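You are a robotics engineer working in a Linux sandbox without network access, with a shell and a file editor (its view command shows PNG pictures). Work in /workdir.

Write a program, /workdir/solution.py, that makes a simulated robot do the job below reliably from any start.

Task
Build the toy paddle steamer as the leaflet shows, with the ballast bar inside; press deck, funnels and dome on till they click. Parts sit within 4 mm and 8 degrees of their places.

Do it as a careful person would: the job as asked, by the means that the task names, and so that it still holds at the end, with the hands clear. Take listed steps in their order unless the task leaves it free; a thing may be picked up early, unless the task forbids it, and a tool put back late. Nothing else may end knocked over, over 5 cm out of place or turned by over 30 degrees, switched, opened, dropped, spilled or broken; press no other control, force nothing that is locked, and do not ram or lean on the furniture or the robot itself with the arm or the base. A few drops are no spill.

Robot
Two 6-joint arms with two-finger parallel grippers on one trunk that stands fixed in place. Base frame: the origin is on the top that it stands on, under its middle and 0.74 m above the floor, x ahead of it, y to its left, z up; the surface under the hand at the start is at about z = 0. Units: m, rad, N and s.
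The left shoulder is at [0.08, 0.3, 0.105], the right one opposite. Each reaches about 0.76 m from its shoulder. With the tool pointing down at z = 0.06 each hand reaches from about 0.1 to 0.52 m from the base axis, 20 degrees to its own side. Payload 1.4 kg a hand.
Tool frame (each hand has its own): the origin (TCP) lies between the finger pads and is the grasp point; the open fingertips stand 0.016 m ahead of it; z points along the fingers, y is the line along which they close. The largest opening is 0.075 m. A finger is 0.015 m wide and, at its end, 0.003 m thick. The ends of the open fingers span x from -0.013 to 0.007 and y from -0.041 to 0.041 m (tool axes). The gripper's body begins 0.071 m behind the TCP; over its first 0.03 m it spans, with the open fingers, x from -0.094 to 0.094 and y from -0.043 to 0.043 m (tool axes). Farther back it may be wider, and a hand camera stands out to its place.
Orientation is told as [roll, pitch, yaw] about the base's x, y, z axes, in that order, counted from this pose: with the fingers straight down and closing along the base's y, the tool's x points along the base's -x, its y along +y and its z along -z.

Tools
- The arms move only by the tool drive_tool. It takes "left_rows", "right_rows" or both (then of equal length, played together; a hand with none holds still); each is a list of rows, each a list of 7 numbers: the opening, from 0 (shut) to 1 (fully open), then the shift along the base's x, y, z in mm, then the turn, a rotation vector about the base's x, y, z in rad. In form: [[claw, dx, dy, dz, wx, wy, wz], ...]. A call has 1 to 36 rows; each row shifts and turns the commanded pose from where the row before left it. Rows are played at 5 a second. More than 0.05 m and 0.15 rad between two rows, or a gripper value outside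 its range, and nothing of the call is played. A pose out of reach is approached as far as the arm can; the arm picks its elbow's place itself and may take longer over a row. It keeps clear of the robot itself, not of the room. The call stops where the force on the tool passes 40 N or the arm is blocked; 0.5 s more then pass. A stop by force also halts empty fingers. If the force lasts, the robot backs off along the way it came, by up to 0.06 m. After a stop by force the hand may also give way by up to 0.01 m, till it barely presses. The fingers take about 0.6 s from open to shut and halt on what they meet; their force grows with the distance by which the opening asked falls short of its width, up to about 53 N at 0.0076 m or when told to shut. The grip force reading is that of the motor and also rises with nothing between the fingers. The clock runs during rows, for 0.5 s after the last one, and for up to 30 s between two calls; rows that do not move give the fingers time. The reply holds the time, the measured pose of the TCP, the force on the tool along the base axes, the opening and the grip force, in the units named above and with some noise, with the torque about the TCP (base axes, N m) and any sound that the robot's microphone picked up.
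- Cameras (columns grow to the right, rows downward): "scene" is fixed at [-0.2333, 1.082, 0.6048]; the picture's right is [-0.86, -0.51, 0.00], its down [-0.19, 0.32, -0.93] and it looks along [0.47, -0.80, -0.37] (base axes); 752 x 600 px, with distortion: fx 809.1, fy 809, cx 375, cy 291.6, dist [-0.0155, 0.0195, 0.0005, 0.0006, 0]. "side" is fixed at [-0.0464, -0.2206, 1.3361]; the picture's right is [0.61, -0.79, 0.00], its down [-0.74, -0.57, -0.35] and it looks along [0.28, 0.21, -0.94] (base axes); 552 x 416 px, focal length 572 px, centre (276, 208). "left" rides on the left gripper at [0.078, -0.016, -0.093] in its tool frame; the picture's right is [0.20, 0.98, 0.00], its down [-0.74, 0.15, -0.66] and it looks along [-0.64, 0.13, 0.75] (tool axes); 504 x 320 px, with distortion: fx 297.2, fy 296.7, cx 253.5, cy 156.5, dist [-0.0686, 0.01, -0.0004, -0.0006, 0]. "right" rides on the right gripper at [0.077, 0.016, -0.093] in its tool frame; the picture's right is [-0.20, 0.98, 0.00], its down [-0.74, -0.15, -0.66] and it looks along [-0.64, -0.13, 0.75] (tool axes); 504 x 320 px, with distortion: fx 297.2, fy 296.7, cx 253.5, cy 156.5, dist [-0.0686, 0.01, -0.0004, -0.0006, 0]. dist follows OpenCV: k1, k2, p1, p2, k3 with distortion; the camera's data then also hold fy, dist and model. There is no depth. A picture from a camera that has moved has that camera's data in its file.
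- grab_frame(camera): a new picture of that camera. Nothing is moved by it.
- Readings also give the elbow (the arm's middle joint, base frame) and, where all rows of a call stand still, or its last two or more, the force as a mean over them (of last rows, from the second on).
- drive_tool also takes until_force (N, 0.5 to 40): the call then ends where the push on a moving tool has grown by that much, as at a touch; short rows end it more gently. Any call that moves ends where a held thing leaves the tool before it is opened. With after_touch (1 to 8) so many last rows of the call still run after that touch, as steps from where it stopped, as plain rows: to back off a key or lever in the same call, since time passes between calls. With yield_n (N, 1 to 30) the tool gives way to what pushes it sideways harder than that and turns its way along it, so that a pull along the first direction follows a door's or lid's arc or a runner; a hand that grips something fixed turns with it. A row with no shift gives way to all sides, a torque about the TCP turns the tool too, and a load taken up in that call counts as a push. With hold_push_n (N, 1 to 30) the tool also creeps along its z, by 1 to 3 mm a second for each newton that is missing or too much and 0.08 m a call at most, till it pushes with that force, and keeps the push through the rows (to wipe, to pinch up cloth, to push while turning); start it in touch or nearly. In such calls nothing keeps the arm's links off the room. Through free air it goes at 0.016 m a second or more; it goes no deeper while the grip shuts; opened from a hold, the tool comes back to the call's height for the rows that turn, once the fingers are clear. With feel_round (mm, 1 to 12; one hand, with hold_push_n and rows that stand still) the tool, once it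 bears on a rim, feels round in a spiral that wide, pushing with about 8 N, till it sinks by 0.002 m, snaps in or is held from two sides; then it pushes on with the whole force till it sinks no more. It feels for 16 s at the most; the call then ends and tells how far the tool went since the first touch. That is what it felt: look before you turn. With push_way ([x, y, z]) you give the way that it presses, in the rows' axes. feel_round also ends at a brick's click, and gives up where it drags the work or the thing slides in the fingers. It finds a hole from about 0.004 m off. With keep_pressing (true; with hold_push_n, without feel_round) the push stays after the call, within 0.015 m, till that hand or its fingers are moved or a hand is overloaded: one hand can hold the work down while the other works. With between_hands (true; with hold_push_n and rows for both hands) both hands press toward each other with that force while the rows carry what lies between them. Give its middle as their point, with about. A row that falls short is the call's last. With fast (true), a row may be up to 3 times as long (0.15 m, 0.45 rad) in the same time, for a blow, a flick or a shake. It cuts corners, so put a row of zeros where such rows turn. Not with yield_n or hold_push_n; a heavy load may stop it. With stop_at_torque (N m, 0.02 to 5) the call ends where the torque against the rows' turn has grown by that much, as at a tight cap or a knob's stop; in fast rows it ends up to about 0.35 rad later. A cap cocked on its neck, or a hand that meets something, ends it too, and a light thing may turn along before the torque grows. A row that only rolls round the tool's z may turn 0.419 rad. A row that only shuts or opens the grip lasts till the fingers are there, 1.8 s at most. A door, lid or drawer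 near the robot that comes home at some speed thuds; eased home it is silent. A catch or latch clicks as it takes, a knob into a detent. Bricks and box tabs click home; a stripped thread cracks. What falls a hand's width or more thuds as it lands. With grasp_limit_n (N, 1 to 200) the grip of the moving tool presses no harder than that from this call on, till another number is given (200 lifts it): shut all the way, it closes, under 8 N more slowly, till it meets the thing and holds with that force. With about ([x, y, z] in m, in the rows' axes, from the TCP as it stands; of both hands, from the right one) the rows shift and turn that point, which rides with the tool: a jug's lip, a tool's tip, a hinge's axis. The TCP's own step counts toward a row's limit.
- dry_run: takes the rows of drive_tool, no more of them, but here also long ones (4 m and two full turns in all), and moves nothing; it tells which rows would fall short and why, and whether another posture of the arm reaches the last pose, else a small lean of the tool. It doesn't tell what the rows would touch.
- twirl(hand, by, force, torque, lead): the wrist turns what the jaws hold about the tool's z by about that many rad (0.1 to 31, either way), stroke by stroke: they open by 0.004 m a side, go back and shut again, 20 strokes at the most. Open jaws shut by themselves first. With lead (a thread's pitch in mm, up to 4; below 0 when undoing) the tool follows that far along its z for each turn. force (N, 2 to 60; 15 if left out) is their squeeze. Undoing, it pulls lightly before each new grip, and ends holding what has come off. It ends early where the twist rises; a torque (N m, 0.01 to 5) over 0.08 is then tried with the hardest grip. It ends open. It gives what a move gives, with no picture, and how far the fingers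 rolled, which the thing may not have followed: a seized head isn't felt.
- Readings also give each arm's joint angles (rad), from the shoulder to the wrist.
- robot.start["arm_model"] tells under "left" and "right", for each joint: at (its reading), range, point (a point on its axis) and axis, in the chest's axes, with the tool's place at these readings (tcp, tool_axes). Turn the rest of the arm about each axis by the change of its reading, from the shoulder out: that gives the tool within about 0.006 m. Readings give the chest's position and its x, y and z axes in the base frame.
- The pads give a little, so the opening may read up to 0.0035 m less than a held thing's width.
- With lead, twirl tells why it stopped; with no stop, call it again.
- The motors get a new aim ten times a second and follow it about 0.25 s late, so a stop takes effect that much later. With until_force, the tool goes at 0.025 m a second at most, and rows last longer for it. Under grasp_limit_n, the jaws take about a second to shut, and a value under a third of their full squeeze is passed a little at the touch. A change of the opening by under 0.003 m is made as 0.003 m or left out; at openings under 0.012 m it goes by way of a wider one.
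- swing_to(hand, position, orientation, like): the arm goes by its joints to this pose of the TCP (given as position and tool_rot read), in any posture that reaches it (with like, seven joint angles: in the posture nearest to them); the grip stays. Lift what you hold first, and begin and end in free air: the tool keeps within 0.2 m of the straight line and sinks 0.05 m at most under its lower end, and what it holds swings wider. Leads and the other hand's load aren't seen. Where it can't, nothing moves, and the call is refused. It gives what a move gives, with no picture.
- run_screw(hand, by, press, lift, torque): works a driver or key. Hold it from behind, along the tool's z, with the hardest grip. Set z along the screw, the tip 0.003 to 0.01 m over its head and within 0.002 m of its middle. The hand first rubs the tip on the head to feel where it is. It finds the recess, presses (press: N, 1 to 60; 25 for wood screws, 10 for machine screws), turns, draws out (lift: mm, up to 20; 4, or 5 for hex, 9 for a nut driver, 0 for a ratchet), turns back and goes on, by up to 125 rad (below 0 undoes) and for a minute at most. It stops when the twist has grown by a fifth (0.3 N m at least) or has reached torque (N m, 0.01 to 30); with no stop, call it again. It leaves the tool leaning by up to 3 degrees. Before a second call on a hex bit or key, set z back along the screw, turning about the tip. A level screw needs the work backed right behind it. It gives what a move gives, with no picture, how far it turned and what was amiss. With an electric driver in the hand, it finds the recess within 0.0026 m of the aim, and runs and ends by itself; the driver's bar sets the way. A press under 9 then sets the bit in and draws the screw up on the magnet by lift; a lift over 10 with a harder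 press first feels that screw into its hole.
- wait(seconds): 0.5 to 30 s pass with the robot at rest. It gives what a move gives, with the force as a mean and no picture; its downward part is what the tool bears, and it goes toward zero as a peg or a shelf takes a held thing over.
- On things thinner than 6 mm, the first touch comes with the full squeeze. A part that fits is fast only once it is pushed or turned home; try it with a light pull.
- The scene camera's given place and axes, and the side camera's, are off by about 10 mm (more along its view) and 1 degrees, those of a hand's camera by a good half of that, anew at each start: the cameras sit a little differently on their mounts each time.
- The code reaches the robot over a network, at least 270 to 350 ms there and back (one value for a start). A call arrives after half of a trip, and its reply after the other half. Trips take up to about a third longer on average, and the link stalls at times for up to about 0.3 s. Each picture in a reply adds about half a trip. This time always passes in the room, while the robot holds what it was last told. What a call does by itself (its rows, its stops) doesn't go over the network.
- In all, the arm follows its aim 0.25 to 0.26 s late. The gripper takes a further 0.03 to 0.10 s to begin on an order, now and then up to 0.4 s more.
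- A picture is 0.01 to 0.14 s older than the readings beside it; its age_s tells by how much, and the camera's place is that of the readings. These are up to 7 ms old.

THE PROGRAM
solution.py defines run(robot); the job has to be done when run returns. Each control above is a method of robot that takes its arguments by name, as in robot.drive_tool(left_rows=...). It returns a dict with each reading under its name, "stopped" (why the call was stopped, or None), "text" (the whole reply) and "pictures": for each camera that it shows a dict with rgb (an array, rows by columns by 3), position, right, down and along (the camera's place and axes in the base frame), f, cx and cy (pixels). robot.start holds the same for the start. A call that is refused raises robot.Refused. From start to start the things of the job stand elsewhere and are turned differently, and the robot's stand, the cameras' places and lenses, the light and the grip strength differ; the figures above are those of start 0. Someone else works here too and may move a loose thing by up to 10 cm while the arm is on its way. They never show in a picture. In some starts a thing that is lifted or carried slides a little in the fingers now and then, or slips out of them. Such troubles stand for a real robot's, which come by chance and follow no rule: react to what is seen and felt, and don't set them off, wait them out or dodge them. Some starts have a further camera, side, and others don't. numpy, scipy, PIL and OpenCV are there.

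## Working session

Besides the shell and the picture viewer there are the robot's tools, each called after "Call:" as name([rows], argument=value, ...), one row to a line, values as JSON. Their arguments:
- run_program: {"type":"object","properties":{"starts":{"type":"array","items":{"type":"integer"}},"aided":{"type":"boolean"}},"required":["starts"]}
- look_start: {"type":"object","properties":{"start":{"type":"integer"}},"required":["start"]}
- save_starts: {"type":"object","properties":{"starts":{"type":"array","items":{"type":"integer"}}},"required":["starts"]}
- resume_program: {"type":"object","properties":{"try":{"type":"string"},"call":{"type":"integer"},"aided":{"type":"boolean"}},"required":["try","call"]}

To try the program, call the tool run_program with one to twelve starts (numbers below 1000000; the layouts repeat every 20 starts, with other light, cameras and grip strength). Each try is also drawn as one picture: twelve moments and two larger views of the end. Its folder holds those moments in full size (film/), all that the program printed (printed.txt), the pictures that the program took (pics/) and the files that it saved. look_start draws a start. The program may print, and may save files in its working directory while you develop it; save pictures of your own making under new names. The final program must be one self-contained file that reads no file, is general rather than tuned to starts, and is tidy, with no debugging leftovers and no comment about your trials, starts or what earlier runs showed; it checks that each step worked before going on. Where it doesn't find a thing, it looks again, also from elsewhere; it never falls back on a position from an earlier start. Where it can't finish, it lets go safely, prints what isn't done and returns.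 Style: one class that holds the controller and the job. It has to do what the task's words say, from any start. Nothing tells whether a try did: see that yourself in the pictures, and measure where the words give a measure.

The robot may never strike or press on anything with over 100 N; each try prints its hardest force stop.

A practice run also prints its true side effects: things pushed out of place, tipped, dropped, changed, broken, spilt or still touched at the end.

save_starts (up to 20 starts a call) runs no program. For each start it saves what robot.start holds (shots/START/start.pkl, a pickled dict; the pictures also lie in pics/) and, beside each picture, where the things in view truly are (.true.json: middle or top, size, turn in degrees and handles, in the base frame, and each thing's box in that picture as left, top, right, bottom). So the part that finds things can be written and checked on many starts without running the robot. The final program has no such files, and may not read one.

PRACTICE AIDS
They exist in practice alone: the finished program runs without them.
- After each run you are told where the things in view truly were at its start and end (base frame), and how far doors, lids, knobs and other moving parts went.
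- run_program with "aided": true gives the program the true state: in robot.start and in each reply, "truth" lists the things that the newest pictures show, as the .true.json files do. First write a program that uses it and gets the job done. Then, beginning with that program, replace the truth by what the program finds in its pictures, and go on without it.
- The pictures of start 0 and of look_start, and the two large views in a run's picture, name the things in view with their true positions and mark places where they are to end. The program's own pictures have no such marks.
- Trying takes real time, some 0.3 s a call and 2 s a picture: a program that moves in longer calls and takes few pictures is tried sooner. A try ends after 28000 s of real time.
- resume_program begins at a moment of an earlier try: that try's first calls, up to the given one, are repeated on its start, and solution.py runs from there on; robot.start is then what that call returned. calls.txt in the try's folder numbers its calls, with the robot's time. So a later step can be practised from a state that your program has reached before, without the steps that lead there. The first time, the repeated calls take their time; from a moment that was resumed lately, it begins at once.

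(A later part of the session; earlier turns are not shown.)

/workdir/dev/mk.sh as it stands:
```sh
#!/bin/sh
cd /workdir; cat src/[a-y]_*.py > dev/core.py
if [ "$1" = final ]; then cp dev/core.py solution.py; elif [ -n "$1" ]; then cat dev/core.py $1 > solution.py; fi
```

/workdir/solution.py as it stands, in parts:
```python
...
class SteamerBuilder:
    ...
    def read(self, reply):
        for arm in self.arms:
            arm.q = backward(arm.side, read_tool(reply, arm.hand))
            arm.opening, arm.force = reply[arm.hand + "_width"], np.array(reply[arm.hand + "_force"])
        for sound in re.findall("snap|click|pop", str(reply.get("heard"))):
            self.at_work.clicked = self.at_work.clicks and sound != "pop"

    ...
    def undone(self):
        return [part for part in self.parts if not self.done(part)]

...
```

```bash
cd /workdir; cat src/g_move.py src/h_plan.py
```

```text
    # -----------------------------------------------------------------------------------------
    # Moving the arms
    # -----------------------------------------------------------------------------------------

    def tool_at(self, arm, q):
        """Where the tool truly is at such readings of the joints."""
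        return motion(self.state[arm.slot]) @ forward(arm.side, q + self.joint_errors(arm, self.state))

    def readings_for(self, arm, tool):
        """What the joints read when the tool truly is at that pose, in their range or not."""
        foot = motion(self.state[arm.slot])
        return backward(arm.side, inverse(foot) @ tool) - self.joint_errors(arm, self.state)

    def posture_for(self, arm, tool):
        return posture(arm.side, forward(arm.side, self.readings_for(arm, tool)))

    def drive(self, arm, commands, pace=1.0, rest=1, **options):
        """Plays the rows that lead the arm's command through the given joint angles."""
        path = [arm.command]
        for goal in np.clip(commands, JOINT_LOW, JOINT_HIGH):
            steps = 6 * steps_between(forward(arm.side, np.linspace(path[-1], goal, 7)))
            count = max(norm(steps[:, :3]).max() / 0.045, norm(steps[:, 3:]).max() / 0.14) / pace
            path += list(np.linspace(path[-1], goal, int(count) + 2)[1:])
        poses = forward(arm.side, np.array(path + path[-1:] * rest))
        poses[:, :3, 3] = poses[:, :3, 3].round(4)      # the robot counts in tenths of a millimetre
        rows = [[float(arm.claw), *(step[:3] / MM).tolist(), *step[3:].tolist()]
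                for step in steps_between(poses)]
        for first in range(0, len(rows), 36):
            reply = self.robot.drive_tool(**{arm.hand + "_rows": rows[first:first + 36]}, **options)
            self.read(reply)
            if reply["stopped"] or "out of reach" in reply["text"]:
                arm.command, arm.in_step = arm.q, False
                raise RuntimeError(f"the {arm.hand} arm stopped: {reply['stopped'] or 'out of reach'}")
        arm.command = path[-1]

    def fall_in_step(self, arm):
        """After a stop the commanded pose is not known; a swing on the spot sets it anew."""
        tool = forward(arm.side, arm.command)
        angles = Rotation.from_matrix((tool @ FINGERS_DOWN)[:3, :3]).as_euler("xyz")
        with suppress(self.robot.Refused):
            self.read(self.robot.swing_to(hand=arm.hand, position=tool[:3, 3].tolist(),
                                          orientation=angles.tolist()))
            arm.in_step = True

    def follow(self, arm, postures, **options):
        """Moves through postures, commanding each joint ahead by as much as friction holds it back."""
        at, lead, commands = arm.q, arm.command - arm.q, []
        for q in postures:
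            moving = np.abs(q - at) > 0.0006
            lead = np.where(moving, np.where(q > at, arm.lag[0], -arm.lag[1]), lead)
            at = np.where(moving, q, at)
            commands.append(at + lead.clip(-arm.lag[1], arm.lag[0]))
        self.drive(arm, commands, **options)

    def glide(self, arm, tool, stride=0.006):
        """Moves the tool to a pose in a straight line."""
        self.follow(arm, [self.posture_for(arm, pose) for pose in straight(self.pose_of(arm), tool, stride)])

    def slack(self, arm):
        """The command under which no joint is pulled either way."""
        return arm.q + (arm.lag[0] - arm.lag[1]) / 2

    def nudge(self, arm, step):
        """Turns joints by small angles, and learns how hard they stick.

        Under a steady pull a joint sticks and then jumps; a short pull moves it more finely.
        """
        goal, slack = arm.q + step, self.slack(arm)
        pulled = slack + np.sign(step) * arm.lag.mean(axis=0)
        if np.abs(step).max() < 0.012:
            self.drive(arm, [slack, *[pulled + PULSE_GAIN * step] * 2, slack], rest=0)
        else:
            shares = np.linspace(1, 0, int(np.abs(step).max() / 0.02) + 3)**1.3
            self.drive(arm, pulled + np.outer(1 - shares, step), rest=2)
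        joints = (step < 0).astype(int), np.arange(6)
        short = np.clip(np.sign(step) * (goal - arm.q), -0.005, 0.005)
        arm.lag[joints] = np.clip(arm.lag[joints] + 0.7 * short, 0.2 * FRICTION, 2.2 * FRICTION)

    def line_up(self, arm, goal, points, tolerance):
        """Nudges the joints till no point that rides with the tool is off its goal by the tolerance."""
        for leniency in np.linspace(1, 1.7, 8):
            around = misses(arm.side, arm.q + 1e-5 * np.eye(7, 6, -1), goal, points, tolerance)
            miss, slopes = around[0], (around[1:] - around[0]).reshape(6, -1) / 1e-5
            if norm(miss).max() < leniency:
                return
            if leniency > 1.25 and norm(miss[:-1].mean(axis=0) * tolerance) > 0.004:
                raise RuntimeError(f"something is in the way of the {arm.hand} hand")
            for joints in JOINT_SETS:
                step, some = np.zeros(6), slopes[joints]
                step[joints] = np.linalg.solve(some @ some.T + 400 * np.eye(len(joints)), -some @ miss.ravel())
                step = (arm.q + step).clip(JOINT_LOW + 0.02, JOINT_HIGH - 0.02) - arm.q
                step[np.abs(slopes).max(axis=1) * np.abs(step) < 0.4] = 0
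                if norm(miss + (step @ slopes).reshape(-1, 3)).max() < 0.8 * leniency:
                    break
            self.nudge(arm, step)

    def sink(self, arm, level=0.0):
        """Lowers the tool gently, with the shoulder alone; tells whether it gets down to a level."""
        stride = 0.006
        while stride < 0.01 and self.pose_of(arm)[2, 3] > level:
            height, command = forward(arm.side, arm.q)[2, 3], self.slack(arm)
            command[1] = dipped(arm.side, arm.q, stride)[1] + arm.lag[0, 1]
            self.drive(arm, np.linspace(arm.command, command, 4)[1:])
            if height - forward(arm.side, arm.q)[2, 3] < 0.0012:
                stride += 0.003
        return self.pose_of(arm)[2, 3] <= level

    def set_opening(self, arm, width):
        arm.claw = min(width / FULL_OPENING, 1.0)
        self.drive(arm, [arm.command], grasp_limit_n=GRIP_FORCE)

    def surroundings(self, without=None):
        """A search tree of points on everything that a hand must not touch, but for the table."""
        points = [apply(pose, shape.points) for shape, pose in self.solids(without)]
        return cKDTree(np.vstack(points + [self.keep_out]), balanced_tree=False, compact_nodes=False)

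    def height_of(self, points):
        """How far points are above the board or the table."""
        return points[..., 2] - BOARD_TOP * (self.on_board(points) > -0.005)

    def clearance(self, arm, tools, surroundings):
        """How near the hand and its load come to anything, for each pose of the tool."""
        centres, radii = hand_balls(round(max(arm.opening, arm.claw * FULL_OPENING), 3))
        if arm.load:
            load = apply(arm.hold, thinned(arm.load.shape.points, 0.008))
            centres, radii = np.vstack([centres, load]), np.r_[radii, np.full(len(load), 0.002)]
        placed = apply(tools, centres)
        near = surroundings.query(placed, eps=0.1, distance_upper_bound=0.1)[0]
        return (np.minimum(near, self.height_of(placed)) - radii).min(axis=-1)

    def route(self, arm, goal):
        """Postures that lead up as far as is needed to clear everything, and on across and down."""
        surroundings = self.surroundings(arm.load)
        ends = [self.pose_of(arm), self.tool_at(arm, goal)]
        routes = []
        for drawn_in, height in product((0, 0.5, 1), np.arange(0.03, 0.3, 0.025)):
            rises = [np.unique(np.linspace(0, max(height - end[2, 3], 0), 4)) for end in ends]
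            up, down = [[self.posture_for(arm, tool) for tool in lifted(end, rise)]
                        for end, rise in zip(ends, rises)]
            tops = np.array([up[-1], down[-1]])
            across = [tops[0], *(tops + drawn_in * (PARKED - tops) * [0, 1, 1, 1, 1, 0]), tops[1]]
            way = np.vstack([np.linspace(a, b, int(norm(b - a) / 0.05) + 1)
                             for a, b in zip(across, across[1:])] + [tops[1]])
            room = self.clearance(arm, self.tool_at(arm, way), surroundings).min()
            routes.append((room, up[1:], across[1:3] * bool(drawn_in) + down[::-1]))
            if room > 0.018:
                break
        return max(routes, key=lambda route: route[0])[1:]

    def travel(self, arm, goal, opening=None):
        """Goes to a posture by a free way, after the other arm has been parked."""
        for other in self.arms:
            if other is not arm and norm(other.q - PARKED) > 0.2 and goal is not PARKED:
                self.travel(other, PARKED)
        claw = arm.claw
        arm.claw = new_claw = claw if opening is None or arm.load else opening / FULL_OPENING
        up, onward = self.route(arm, goal)
        if up and new_claw != claw:
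            arm.claw = claw
            self.follow(arm, up, rest=0)
            up, arm.claw = [], new_claw
        self.follow(arm, up + onward, pace=0.7 if arm.load else 1.0, rest=2)
        if not arm.in_step:
            self.fall_in_step(arm)

    # -----------------------------------------------------------------------------------------
    # Choosing the hand, the grasp and, if need be, a stop on the way
    # -----------------------------------------------------------------------------------------

    def awkwardness(self, arm, tools, widths, rise, surroundings, pressing=False):
        """A cost for poses of the tool that it also has to rise from; infinite where it can't."""
        cost = np.full(tools.shape[:-2], np.inf)
        able = tools[..., 2, 2] < -0.15
        room = np.minimum(*[joint_room(self.readings_for(arm, lifted(tools[able], height)))
                            for height in (0, rise)])
        able[able] = room > 0.03
        cost[able] = ramp(room[room > 0.03], 0.25, 0.03)**2 * 1.5
        if pressing:
            q = self.readings_for(arm, tools[able])
            cost[able] += 2 * ramp(joint_room(q + push_lead(arm.side, q, 25)), 0, -0.2)
        sight = tools[..., 2, :3] @ arm.camera.local[:3, 2]
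        cost += 1.5 * (1 + tools[..., 2, 2]) + 2 * ramp(sight, -0.7, 0.1)
        for width in np.unique(widths):
            some = able & (widths == width)
            centres, radii = hand_balls(min(width + JAW_PLAY, FULL_OPENING))
            placed = apply(tools[some], centres)
            floor = (self.height_of(placed) - radii).min(axis=-1)
            fine = np.where(floor > 0, 3 * ramp(floor, 0.002, 0), np.inf)
            if surroundings:
                near = surroundings.query(placed[floor > 0], eps=0.05, distance_upper_bound=0.08)[0]
                fine[floor > 0] += np.interp((near - radii).min(axis=-1) / MM, [-3, 0, 3, 8], [30, 4, 1, 0],
                                             left=np.inf)
            cost[some] += fine
        return cost

    def tried_before(self, part, tools):
        """A cost for poses of the tool that are like one that has failed on this part."""
        return sum(1.5 * ramp((tools[..., :3, :3] * failed[:3, :3]).sum(axis=(-2, -1)), 2.5, 3)
                   * (norm(tools[..., :3, 3] - failed[:3, 3]) < 0.02) for failed in part.failed_grasps)

    def grasp_costs(self, part, pose, rise, surroundings=None, pressing=False):
        """The cost of holding a part at a pose, for each arm, twin and grasp."""
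        tools = (pose @ part.twins)[:, None] @ part.grasps.tools
        costs = [self.awkwardness(arm, tools, part.grasps.widths, rise, surroundings, pressing)
                 for arm in self.arms]
        return costs + part.grasps.costs / 2 + self.tried_before(part, tools)

    def stops_for(self, part, surroundings):
        """Poses in which a part can be put down, at the freest spots of the board."""
        spots = apply(self.pose_of(self.board),
                      np.mgrid[-0.14:0.15:0.01, -0.35:0.36:0.01, BOARD_TOP:1].reshape(3, -1).T)
        room = np.minimum(surroundings.query(spots + [0, 0, 0.015])[0], self.on_board(spots) + 0.03)
        lying = np.vstack([headings(part, rest, 12) @ resting(part.shape, rest) for rest in part.rests])
        points, stops = thinned(part.shape.points, 0.008), []
        for _ in range(5):
            spot = spots[room.argmax()]
            room[norm(spots - spot) < 0.1] = -1
            placed = apply(shift(spot) @ lying, points)
            free = surroundings.query(placed, distance_upper_bound=0.02)[0].min(axis=1) > 0.01
            stops += list(shift(spot) @ lying[free])
        return stops

    def plan(self, part):
        """The arm and grasp with which to take a part, and its next stop; None for its seat."""
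        part.grasps = part.grasps or grasps_of(part)
        surroundings = self.surroundings(part)
        taking = self.grasp_costs(part, self.pose_of(part), 0.02, surroundings)
        seating = self.grasp_costs(part, self.seat_of(part), part.mouths[0] + HOVER, surroundings, part.clicks)
        seating = np.where(part.grasps.seats, seating.min(axis=1), np.inf)
        stop, onward = None, seating
        if (taking.min(axis=1) + seating).min() > STOP_COST:
            stops = self.stops_for(part, surroundings)
            costs = np.array([self.grasp_costs(part, pose, 0.02).min(axis=1) for pose in stops] + [seating])
            fees, checked = np.r_[np.full(len(stops), STOP_COST), 0][:, None, None], {len(stops)}
            while True:
                ahead = seating[None]
                for _ in range(3):
                    ahead = costs + fees + (fees > 0) * (costs + ahead.min(axis=0)).min(axis=(1, 2), keepdims=True)
                best = (taking.min(axis=1) + ahead).min(axis=(1, 2)).argmin()
                if best in checked:
                    break
                checked.add(best)
                costs[best] = self.grasp_costs(part, stops[best], 0.02, surroundings).min(axis=1)
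            stop, onward = (stops + [None])[best], ahead[best]
        total = taking + onward[:, None]
        if np.isinf(total.min()):
            raise RuntimeError(f"no hand can get at the {part.name}")
        arm, twin, grasp = np.unravel_index(total.argmin(), total.shape)
        return Record(arm=self.arms[arm], tool=part.twins[twin] @ part.grasps.tools[grasp],
                      width=part.grasps.widths[grasp], stop=stop, cost=total.min())
```

```bash
cd /workdir; cat src/i_job.py; cat dev/tail.py dev/rec.py
```

```text
    # -----------------------------------------------------------------------------------------
    # Handling a part
    # -----------------------------------------------------------------------------------------

    def widest_opening(self, part, tool, width):
        """How wide the fingers can stand open round a part without coming near anything else."""
        surroundings = self.surroundings(part)
        for play in np.linspace(2.6, 1, 5) * JAW_PLAY:
            opening = min(round(width + play, 3), FULL_OPENING)
            centres, radii = hand_balls(opening)
            placed = apply(tool, centres)
            if (np.minimum(surroundings.query(placed)[0] - 0.004, self.height_of(placed)) > radii).all():
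                break
        return opening

    def approach(self, arm, part, tool, opening):
        """Brings the open fingers to a pose on a part, with a look from above and one from close by."""
        clear = backed_off(part, tool)
        self.travel(arm, self.posture_for(arm, self.pose_of(part) @ clear))
        self.look(arm)
        if not part.seen:
            raise RuntimeError(f"the {part.name} is not where it was")
        arm.claw = opening / FULL_OPENING
        self.glide(arm, self.pose_of(part) @ clear)
        arm.way_out = self.pose_of(arm)
        self.glide(arm, self.pose_of(part) @ tool @ shift([0, 0, -0.003]), stride=0.003)
        self.look(arm)
        if part.seen is False:
            raise RuntimeError(f"the {part.name} is not between the fingers")
        tips = PAD + np.outer([-0.5, 0.5], [0, opening, 0])
        self.line_up(arm, self.posture_for(arm, self.pose_of(part) @ tool), tips, 0.001)

    def withdraw(self, arm):
        """Takes the open fingers back along their own length."""
        way_out, arm.way_out = arm.way_out, None
        if way_out is not None:
            self.glide(arm, way_out, stride=0.004)

    def pick_up(self, part, plan):
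        """Grips a part, checks the grip by its width, and lifts it."""
        arm, tool = plan.arm, self.pose_of(part) @ plan.tool
        part.failed_grasps.append(tool)     # it has failed if the part is planned for here again
        self.approach(arm, part, plan.tool, self.widest_opening(part, tool, plan.width))
        self.set_opening(arm, 0)
        if not -0.0036 < arm.opening - plan.width < 0.002:
            self.set_opening(arm, max(arm.opening, plan.width) + JAW_PLAY)
            raise RuntimeError(f"the fingers did not close on the {part.name}")
        missed = vector_of(inverse(plan.tool) @ self.relative(part, arm))
        arm.hold = inverse(plan.tool @ motion(missed * [1, 0, 1, 0, 1, 0]))
        arm.load, arm.way_out, arm.mishaps, arm.taken_from = part, None, 0, self.pose_of(part)
        self.note_stand(part)
        self.put(part, arm, self.pose_of(arm) @ arm.hold, IN_HAND, tool)
        self.glide(arm, lifted(self.pose_of(arm), max(part.mouths[0] + HOVER, 0.025)), stride=0.003)

    def note_stand(self, part):
        """The holder that a part is taken from stays behind as an obstacle."""
        if part.stand:
            pose = self.pose_of(part) @ inverse(part.rests[0])
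            place = shift([*pose[:2, 3], BOARD_TOP]) @ turn(Z, np.arctan2(-pose[0, 1], pose[1, 1]))
            self.fixtures.append((part.stand, inverse(self.pose_of(self.board)) @ place))
            part.stand, part.shape = None, part.bare

    def carry(self, arm, carrier, places):
        """Takes the load to well above the place that suits the arm best, and gives that place."""
        part = arm.load
        places, surroundings = (places[:, None] @ part.twins).reshape(-1, 4, 4), self.surroundings(part)
        tools = self.pose_of(carrier) @ places @ inverse(arm.hold)
        widths = np.full(len(tools), round(arm.opening, 3))
        low, high = (0, part.mouths[0]) if carrier else (0.002, 0.002)
        costs = self.awkwardness(arm, lifted(tools, low), widths, high, surroundings, carrier and part.clicks)
        if np.isinf(costs.min()):
            raise RuntimeError(f"the {part.name} cannot be put down the way it is held")
        above = lifted(tools[costs.argmin()], high + np.arange(0.016, 0.07, 0.004))
        room = np.minimum(self.clearance(arm, above, surroundings), 0.008)
        self.travel(arm, self.posture_for(arm, above[room.argmax()]))
        return places[costs.argmin()]

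    def hover(self, arm, carrier, place, play):
        """Lines the load up by sight just above a place on a carrier.

        Only the shoulder is left to move for the last millimetres, which keeps the aim.
        """
        part, tolerance = arm.load, np.array([0.1 * MM + 0.35 * play] * 2 + [HOVER / 2])
        for leniency in (1.2, 1.3, 1.5, 1.8, 2.2, np.inf):
            self.look(arm)
            if carrier and part.seen is False:
                raise RuntimeError(f"the {part.name} has shifted in the fingers")
            if carrier and not (carrier.seen or self.hull.seen):
                raise RuntimeError("the boat is not where it was")
            hold = self.relative(arm, part)
            tool = self.pose_of(carrier) @ place @ inverse(hold)
            goal, points = dipped(arm.side, self.posture_for(arm, tool), -HOVER), apply(hold, foot_of(part, place))
            if norm(misses(arm.side, arm.q, goal, points, tolerance)).max() < leniency:
                return
            self.line_up(arm, goal, points, tolerance)

    def foot_error(self, part, place):
        """How far the middle of a part's foot is beside a place, and its highest corner above it."""
        errors = apply(self.relative(part.carrier, part) - place, foot_of(part, place))
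        return np.r_[errors[:, :2].mean(axis=0), errors[:, 2].max()]

    def enter(self, arm, seat, height):
        """Taps the load on a mouth above its seat, here and there, till it goes in.

        Each tap that fails rules out the spots around it.  It also shows by how much the camera
        misjudges the height, and so the distance along its line of sight.
        """
        part, mouth = arm.load, lifted(seat, height)
        spots = part.play * np.mgrid[-5:5.1:0.25, -5:5.1:0.25, 0:1].reshape(3, -1).T
        open_yet, aim, biases = np.ones(len(spots)), np.zeros(3), [np.zeros(3)] * 2
        for _ in range(MOST_TAPS):
            self.hover(arm, part.carrier, shift(aim) @ mouth, part.play)
            above, level = arm.q, (self.pose_of(part.carrier) @ mouth @ self.relative(part, arm))[2, 3]
            entered = self.sink(arm, level - min(0.45 * height, 0.004))
            if entered and height > part.mouths[-1]:
                return
            if entered:
                self.bottom_out(arm, level - height)
            self.unsettle(self.hull, TOUCHED)
            self.look(arm)
            if entered and self.foot_error(part, seat)[2] < max(0.003 + 0.002 * part.clicks, 0.4 * height):
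                return
            error = self.foot_error(part, mouth)
            sight = mouth[:3, 3] - self.relative(part.carrier, arm.camera)[:3, 3]
            biases.append(sight / min(sight[2], -0.05) * np.clip(error[2], -0.003, 0.003) * [1, 1, 0])
            open_yet *= 1 - 0.85 * np.exp(-(norm((spots - error)[:, :2]) / part.play)**2)
            aim = spots[np.argmax(open_yet / (1 + (norm(spots - np.mean(biases, axis=0)) / MM)**2)**2)]
            self.line_up(arm, above, PAD[None], 0.002)
        raise RuntimeError(f"the {part.name} does not go into its place")

    def bottom_out(self, arm, level):
        """Slides the load straight down to about a level of the tool, and on till it rests."""
        left = self.pose_of(arm)[2, 3] - level
        if left > 0.004:
            self.glide(arm, lifted(self.pose_of(arm), -left), stride=0.0025)
        self.sink(arm, level - 0.004)

    def set_down(self, arm, poses):
        """Puts the load on the board, in the pose that suits the arm best."""
        self.hover(arm, None, self.carry(arm, None, poses), 0.005)
        self.sink(arm)
        self.let_go(arm)

    def press(self, arm, part):
        """Pushes straight down, harder and harder, till the part clicks or the fingers slide."""
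        slack, height = self.slack(arm), self.pose_of(arm)[2, 3]
        for push in range(15, 51, 5):
            if part.clicked or norm(arm.force) > 33 or self.pose_of(arm)[2, 3] < height - 0.008:
                break
            self.drive(arm, [slack + push_lead(arm.side, arm.q, push)], pace=0.15, grasp_limit_n=200)
        self.drive(arm, [self.slack(arm)], pace=0.3)

    def let_go(self, arm):
        part, pose = arm.load, self.pose_of(arm.load)
        self.drive(arm, [self.slack(arm)], pace=0.1)
        arm.load, arm.way_out = None, pose @ backed_off(part, self.relative(part, arm))
        self.put(part, None, pose, LYING_ANYHOW)
        self.set_opening(arm, arm.opening + JAW_PLAY)
        self.withdraw(arm)

    def press_home(self, part):
        """Presses a part that lies in its place down with the fingertips."""
        heading, tilt = np.mgrid[0:2 * HALF:HALF / 12, -0.8:0.81:0.1].reshape(2, -1)
        tools = turn(Z, heading) @ turn(Y, tilt) @ FINGERS_DOWN
        touch = np.where(tools[:, 2, :1] < 0.1, [5.9, 0, 13.7], [-6.8, 0, 12.4]) * MM
        tools = lifted(shift(part.pressed_at * [1, 0, 1]) @ tools @ shift(-touch), 0.004)
        widths, surroundings = np.full(len(tools), 2 * part.pressed_at[1]), self.surroundings()
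        costs = np.array([self.awkwardness(arm, self.pose_of(part) @ tools, widths, HOVER, surroundings, True)
                          for arm in self.arms]) + self.tried_before(part, self.pose_of(part) @ tools)
        if np.isinf(costs.min()):
            raise RuntimeError(f"no hand can press on the {part.name}")
        arm, tool = self.arms[costs.min(axis=1).argmin()], tools[costs.min(axis=0).argmin()]
        part.failed_grasps.append(self.pose_of(part) @ tool)
        self.approach(arm, part, tool, widths[0])
        self.sink(arm)
        part.presses += 1
        self.press(arm, part)
        self.withdraw(arm)
        self.inspect(part, arm)

    # -----------------------------------------------------------------------------------------
    # The job
    # -----------------------------------------------------------------------------------------

    def seat_of(self, part):
        return self.pose_of(part.carrier) @ part.seat

    def off_seat(self, part):
        """How far a part is from its place: a shift in its carrier's axes, and an angle."""
        pose = self.relative(part.carrier, part)
        turns = inverse(part.seat @ part.twins) @ pose
        angles = norm(vector_of(turns)[:, 3:])
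        angle = np.arccos(min(turns[:, 2, 2].max(), 1)) if is_round(part) else angles.min()
        return point_of(pose - part.seat, part.shape.centre), angle

    def in_place(self, part):
        offset, angle = self.off_seat(part)
        top, due = [apply(pose, part.shape.corners)[:, 2].max()
                    for pose in (self.relative(part.carrier, part), part.seat)]
        return norm(offset[:2]) < 0.0035 and abs(top - due) < 0.004 and angle < 0.12

    def inspect(self, part, arm):
        """Looks at a part that was put on, from two sides; it counts as loose unless it sits in its place."""
        self.put(part, part.carrier, self.seat_of(part), RELEASED)
        self.unsettle(self.hull, TOUCHED)
        views = [self.look(arm)]
        sightings = int(bool(part.seen))
        while sightings < 2 and len(views) < 5:
            self.view_from_side(part, [arm], views)
            sightings += bool(part.seen)
            if part.seen is False and not part.clicked:
                self.put(part, part.carrier, self.seat_of(part), LYING_ANYHOW)
                sightings = int(bool(self.track(views[-1], part)))
        if not part.clicked and (sightings < 2 or not self.in_place(part)):
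            self.put(part, None, self.pose_of(part), LYING_ANYHOW)

    def put_on(self, arm):
        """Takes the load to its seat, presses it if it has to click, lets go and looks at it."""
        part = arm.load
        seat = self.carry(arm, part.carrier, part.seat[None])
        for height in part.mouths:
            self.enter(arm, seat, height)
        if part.clicks:
            self.press(arm, part)
        self.let_go(arm)
        self.inspect(part, arm)

    def mount(self, part):
        """Brings a part from wherever it is to its seat, or to a stop on the way there."""
        if part.parent is None:
            self.locate(part)
            plan = self.plan(part)
            self.pick_up(part, plan)
            if plan.stop is not None:
                self.set_down(plan.arm, plan.stop[None])
        for arm in self.arms:
            if arm.load is part:
                self.put_on(arm)
        if self.aboard(part) and not self.done(part):
            self.press_home(part)
        if self.done(part):
            self.settle(part)

    def done(self, part):
        """A part that stays silent under three of the hardest presses can be pressed no further."""
        return self.aboard(part) and (part.clicked or not part.clicks or part.presses >= 3)

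    def undone(self):
        return [part for part in self.parts if not self.done(part)]

    def check_boat(self):
        """Looks the boat over from several sides, and has a close look at what seems out of place."""
        aboard = [part for part in self.parts if self.aboard(part)]
        held_down = [name for part in aboard for name in (part.carrier.name, part.covers)]
        views, doubts = [], np.zeros(len(aboard))
        for _ in range(4):
            self.view_from_side(self.hull, self.free_arms(), views)
            if self.hull.seen:
                doubts += [{None: 0, True: -1, False: 2}[part.seen] for part in aboard]
            elif not self.find_boat(self.survey()):
                raise RuntimeError("the boat is nowhere to be seen")
        for part, doubt in zip(aboard, doubts):
            if doubt > 0 and not part.clicked and part.name not in held_down:
                self.inspect(part, self.viewpoint(part, self.free_arms(), [])[0])

    def put_aside(self, arm):
        stops = self.stops_for(arm.load, self.surroundings(arm.load))
        self.set_down(arm, np.array(stops + [arm.taken_from]))

    def clear_off(self):
        """Parks the arms, and notices a load that has fallen out of the fingers."""
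        for arm in self.arms:
            if arm.load:
                self.set_opening(arm, 0)
            if arm.load and arm.opening < 0.003:
                part, pose, arm.load = arm.load, self.pose_of(arm.load), None
                fall = self.height_of(apply(pose, part.shape.corners)).min()
                self.put(part, None, lifted(pose, -fall), LYING_ANYHOW)
            self.withdraw(arm)
            self.travel(arm, PARKED)

    def recover(self):
        """After a mishap, finds out anew how things stand; a grip that has failed twice is given up."""
        self.clear_off()
        self.check_boat()
        if self.at_work.tries % 3 == 0:
            self.find_parts(self.survey())
        for arm in self.arms:
            arm.mishaps += 1
            if arm.load and (arm.mishaps > 1 or arm.load is not self.undone()[0]):
                self.put_aside(arm)

    def work(self):
        """Puts the parts on in the leaflet's order, till all are on or one has failed too often."""
        mishap = False
        while self.undone() and self.undone()[0].tries < MOST_TRIES:
            try:
                self.undone()[0].tries += 1
                if mishap:
                    self.recover()
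                self.at_work, mishap = self.undone()[0], False
                self.mount(self.at_work)
                if not self.undone():
                    self.check_boat()
            except (RuntimeError, self.robot.Refused) as trouble:
                print(f"Mishap: {trouble}")
                mishap = True

    def build(self):
        try:
            self.get_bearings()
            self.work()
        except (RuntimeError, self.robot.Refused) as trouble:
            print(f"Giving up: {trouble}")
        for arm in self.arms:
            with suppress(RuntimeError, self.robot.Refused):
                self.clear_off()
                if arm.load:
                    self.put_aside(arm)
                    self.clear_off()
        left = [part.name for part in self.parts if not self.aboard(part) or part.clicks != part.clicked]
        print("Not on, or not heard to click: " + ", ".join(left) if left else "The steamer is built.")


def run(robot):
    SteamerBuilder(robot).build()


def run(robot):
    import sys
    sys.path.insert(0, '/workdir/dev')
    import rec
    b, go = rec.instrument(globals(), robot)
    go(lambda b: b.build())
"""dev only: logging + snapshots"""
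import pickle,time,traceback,numpy as np,functools,os
np.set_printoptions(precision=1,suppress=True,linewidth=200)
class Rob:
    def __init__(s,r,log): s.r=r;s.start=r.start;s.Refused=r.Refused;s.n=0;s.log=log;s.truth={};s.calls=[];s.t=0;s.upd(r.start)
    def upd(s,r):
        f=[t for t in r.get('truth') or [] if t['name']=='toy funnel']
        for t in r.get('truth') or []: s.truth[t['name']]=[t]
        if f:s.truth['toy funnel']=f
    def __getattr__(s,name):
        def call(**kw):
            s.n+=1;r=getattr(s.r,name)(**kw);s.upd(r);s.t=r.get('t',s.t);s.last=r
            s.calls.append((s.n,name,kw,{k:v for k,v in r.items() if k not in('pictures','text')}))
            if name!='grab_frame':
                s.st=r
                ex=[l for l in r['text'].split('\n') if not l.startswith(('left','right','chest','t:','truth'))]
                if ex or r.get('stopped'):s.log('   !!',s.n,r.get('stopped'),ex)
            return r
        return call
def snap(b):
    nm=lambda f:None if f is None else getattr(f,'name',None) or f.hand
    return dict(state=b.state.copy(),cov=b.covariance.astype(np.float64),things={t.name:dict(parent=nm(t.parent),**{k:v for k,v in vars(t).items() if k in('local','seen','clicked','presses','tries','failed_grasps')},nostand=t.stand is None) for t in b.things},
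      arms=[{k:(nm(v) if k=='load' else np.copy(v) if isinstance(v,np.ndarray) else v) for k,v in vars(a).items() if k not in('camera','fingers','parent')} for a in b.arms],
      fixtures=[([(p.paint,p.corners*1000) for p in s.pieces],T) for s,T in b.fixtures],leaflet=getattr(b,'leaflet',None))
def restore(b,S,G):
    by={t.name:t for t in b.things};by.update({a.hand:a for a in b.arms});by[None]=None
    b.state=S['state'].copy();b.covariance=S['cov'].astype(float)
    for t in b.things:
        d=dict(S['things'][t.name]);d['parent']=by[d['parent']]
        if d.pop('nostand'):t.stand=None
        vars(t).update(d)
    for a,d in zip(b.arms,S['arms']):vars(a).update({k:np.copy(v) if isinstance(v,np.ndarray) else v for k,v in d.items()});a.load=by[d['load']]
    if len(b.fixtures)!=len(S['fixtures']):b.fixtures=[(G['solid'](*p),T) for p,T in S['fixtures']]
    b.leaflet=S['leaflet']
    if b.board.local is not None and not getattr(b,"_f",0):b.fence_off();b._f=1
TN={'hull':'toy hull','deck':'toy deck','cabin':'toy cabin','roof':'cabin roof','wheelhouse':'toy wheelhouse','rear funnel':'toy funnel','front funnel':'toy funnel','dome':'wheelhouse dome','barrel':'toy barrel','lifebuoy':'toy lifebuoy','mast':'toy mast'}
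def instrument(G,robot):
    f=open('log.txt','w');t0=time.time()
    def log(*a): print(*a,file=f,flush=True)
    R=Rob(robot,log);B=G['SteamerBuilder'];depth=[0];os.makedirs('snap',exist_ok=True)
    pickle.dump({k:({h:v[h] for h in('left','right') if h in v} if k=='pictures' else v) for k,v in robot.start.items()},open('snap/start.pkl','wb'))
    inv,vec,norm=G['inverse'],G['vector_of'],G['norm']
    def nm(x):
        if isinstance(x,(int,float)):return '%.4g'%x
        return getattr(x,'name',None) or getattr(x,'hand',None) or ''
    def tru(b,t):
        c=b.centre_of(t);L=R.truth.get(TN.get(t.name,t.name))
        if not L:return ''
        x=min(L,key=lambda x:norm(c-x['centre']));return 'truth %s y%d t%d est-true %s'%(np.array(x['centre'])*1000,x['yaw'],x['tilt'],(c-x['centre'])*1000)
    def where(b,t):
        if t.local is None:return 'unknown'
        T=b.pose_of(t);return '%s y%.0f t%.0f %s'%(b.centre_of(t)*1000,np.degrees(np.arctan2(T[1,0],T[0,0])),np.degrees(np.arccos(np.clip(T[2,2],-1,1))),tru(b,t))
    def miss(b,arm,tool): return G['steps_between'](np.array([tool,b.pose_of(arm)]))[0]*1000
    def force(arm): return 'F%s w%.1f'%(np.array(R.st[arm.hand+'_force']),R.st[arm.hand+'_width']*1000)
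    def after_look(b,r,arm,*a,**k):
        o=' '.join('%s%s:%.2f/%.0f/%d'%('' if t.seen else '!',t.name.split()[-1][:6],t.fit.share,t.fit.surprise,t.fit.length) for t in b.things if t.seen is not None)
        if arm.load:
            T=b.relative(arm,arm.load);c=arm.load.shape.centre
            o+=' | inhand %s %s'%((G['point_of'](T,c)-G['point_of'](b._hold,c))*1000,vec(T@inv(b._hold))[3:]*1000)
            if arm.load.carrier.local is not None:o+=' off %s %.0f'%(b.off_seat(arm.load)[0]*1000,b.off_seat(arm.load)[1]*1000)
        return o
    def after_plan(b,r,part,*a,**k):
        T=b.pose_of(part)@r.tool
        return '%s cost %.2f w%.0f tilt %.0f stop %s'%(r.arm.hand,r.cost,r.width*1000,np.degrees(np.arccos(-T[2,2])),None if r.stop is None else (r.stop[:3,3]*1000,round(r.stop[2,2],1)))
    AFTER=dict(look=after_look,plan=after_plan,
      examine=lambda b,r,part,*a,**k:'%s %s'%(r,where(b,part)),
      recognise=lambda b,r,*a,**k:' '.join('%.2f:%.0f%s@%d,%d'%(x.share,x.evidence,'' if x.deviations is G['LYING_FLAT'] else 't',*x.pose[:2,3]*1000) for x in r[:4]),
      line_up=lambda b,r,arm,q,*a,**k:'miss %s'%miss(b,arm,b.tool_at(arm,q)),
      sink=lambda b,r,arm,level=0:'%s left %.1f %s'%(r,(b.pose_of(arm)[2,3]-level)*1000,force(arm)),
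      foot_error=lambda b,r,part,place:'%s turn %s %s'%(r*1000,vec(b.relative(part.carrier,part)@inv(place))[3:]*1000,tru(b,part)),
      find_boat=lambda b,r,*a:'%s %s'%(r,where(b,b.hull)),
      glide=lambda b,r,arm,*T,**k:'miss %s %s'%(miss(b,arm,T[-1]),force(arm)),
      set_opening=lambda b,r,arm,*a,**k:force(arm)+' g%.0f'%R.st[arm.hand+'_grasp_force'],
      travel=lambda b,r,arm,q,*a,**k:'dq %s'%((arm.q-q)*1000).round(),
      inspect=lambda b,r,part,*a,**k:'%s off %s %.0f %s'%(r,b.off_seat(part)[0]*1000,b.off_seat(part)[1]*1000,where(b,part)) if part.local is not None else 'gone',
      drive=lambda b,r,arm,*a,**k:'%s %s'%(b.pose_of(arm)[:3,3]*1000,force(arm)))
    stack=[]
    def wrap(name):
        fn=getattr(B,name)
        @functools.wraps(fn)
        def w(b,*a,**k):
            head=' '.join([name]+[nm(x) for x in a if nm(x)]);c0=time.process_time()
            quiet=name=='drive' and stack[-1:] not in(['press'],['lower']) or name=='travel' or name=='glide' and stack[-1:]==['line_up']
            if name not in AFTER:log(' '*len(stack)+'>',head,'#%d t=%.0f'%(R.n,R.t))
            if name in('mount','plan','pick_up','carry','press','let_go','recover'):pickle.dump(snap(b),open('snap/%s_%d.pkl'%(name,R.n),'wb'))
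            if name=='look':S=snap(b);b._hold=getattr(a[0],'hold',None);S['skip']=nm(k.get('skip',a[1] if len(a)>1 else None))
            stack.append(name);n0=R.n
            try:r=fn(b,*a,**k)
            except Exception as e:
                if not getattr(e,'told',0):log(' '*len(stack)+'EXC',head,repr(e));e.told=1
                raise
            finally:stack.pop()
            if name=='look':
                S['hand']=a[0].hand;S['pic']=R.last['pictures'][a[0].hand];S['truth']=R.last.get('truth');pickle.dump(S,open('snap/look_%d.pkl'%R.n,'wb'))
            if name in AFTER and not quiet:log(' '*len(stack)+head,'#%d%s'%(R.n,'x%d'%(R.n-n0) if R.n-n0>1 else ''),AFTER[name](b,r,*a,**k),*['[%.0fs]'%(time.process_time()-c0)]*(time.process_time()-c0>2))
            return r
        setattr(B,name,w)
    for n in list(AFTER)+['mount','locate','pick_up','carry','press','let_go','survey','get_bearings','recover','fall_in_step','press_home','set_down','enter','check_boat','put_aside','clear_off','find_parts']:
        if hasattr(B,n):wrap(n)
    b=B(R)
    def go(fn):
        try:fn(b)
        except Exception: log(''.join(l+'\n' for l in traceback.format_exc().split('\n') if 'solution.py' in l or 'Error' in l));print(traceback.format_exc()[-150:])
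        finally:
            pickle.dump(R.calls,open('calls.pkl','wb'));print('calls',R.n,'real',round(time.time()-t0),'cpu',round(time.process_time()),'sim',R.t,'MB',__import__('resource').getrusage(0).ru_maxrss//1024)
    return b,go
def resumed(G,robot,run,name):
    now=robot.start;D=f'/workdir/runs/{run}/snap/'
    class P:
        start=pickle.load(open(D+'start.pkl','rb'))
        def __getattr__(s,n):return getattr(robot,n)
    b,go=instrument(G,P());restore(b,pickle.load(open(D+name+'.pkl','rb')),G);b.robot.upd(now);b.robot.st=now if 'left_width' in now else P.start
    b.robot.n=int(name.split('_')[-1]);b.by={t.name.split()[0]:t for t in b.things}
    for p in b.parts:
        if any(a.load is p for a in b.arms):p.grasps=G['grasps_of'](p)
    return b,go
```

```bash
cd /workdir; ls runs | tail -8; for d in runs/017*; do cat $d/printed.txt | tail -1; done; sort -k4 -n -r /tmp/mem.log | head -3
```

```text
015_start21
015_start23
015_start26
016_start0
016_start21
017_start20
017_start23
017_start27
calls 470 real 1297 cpu 54 sim 799.6
calls 460 real 1231 cpu 70 sim 819.0
calls 58 real 283 cpu 34 sim 188.8
09:51:11 Mem: 3984 370 3433 13 407 3614 1 0.39 0.19 0.14 1/128 5999
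09:52:11 Mem: 3984 339 3468 13 403 3645 1 0.17 0.16 0.13 1/126 6109
09:51:41 Mem: 3984 339 3464 13 407 3645 1 0.29 0.18 0.14 2/127 6102
```

```bash
cd /workdir; python3 - <<'EOF'
import re
s=open('dev/rec.py').read()
s=s.replace("if d.pop('nostand'):t.stand=None","if d.pop('nostand'):t.stand=None;t.shape=t.bare")
s=s.replace("    b.leaflet=S['leaflet']\n","    b.leaflet=S['leaflet']\n    if hasattr(b,'undone') and b.undone():b.at_work=b.undone()[0]\n")
open('dev/rec.py','w').write(s)
EOF
sh dev/mk.sh dev/tail.py; python3 -c "import ast;ast.parse(open('/workdir/solution.py').read())"
```

```text
(no output)
```

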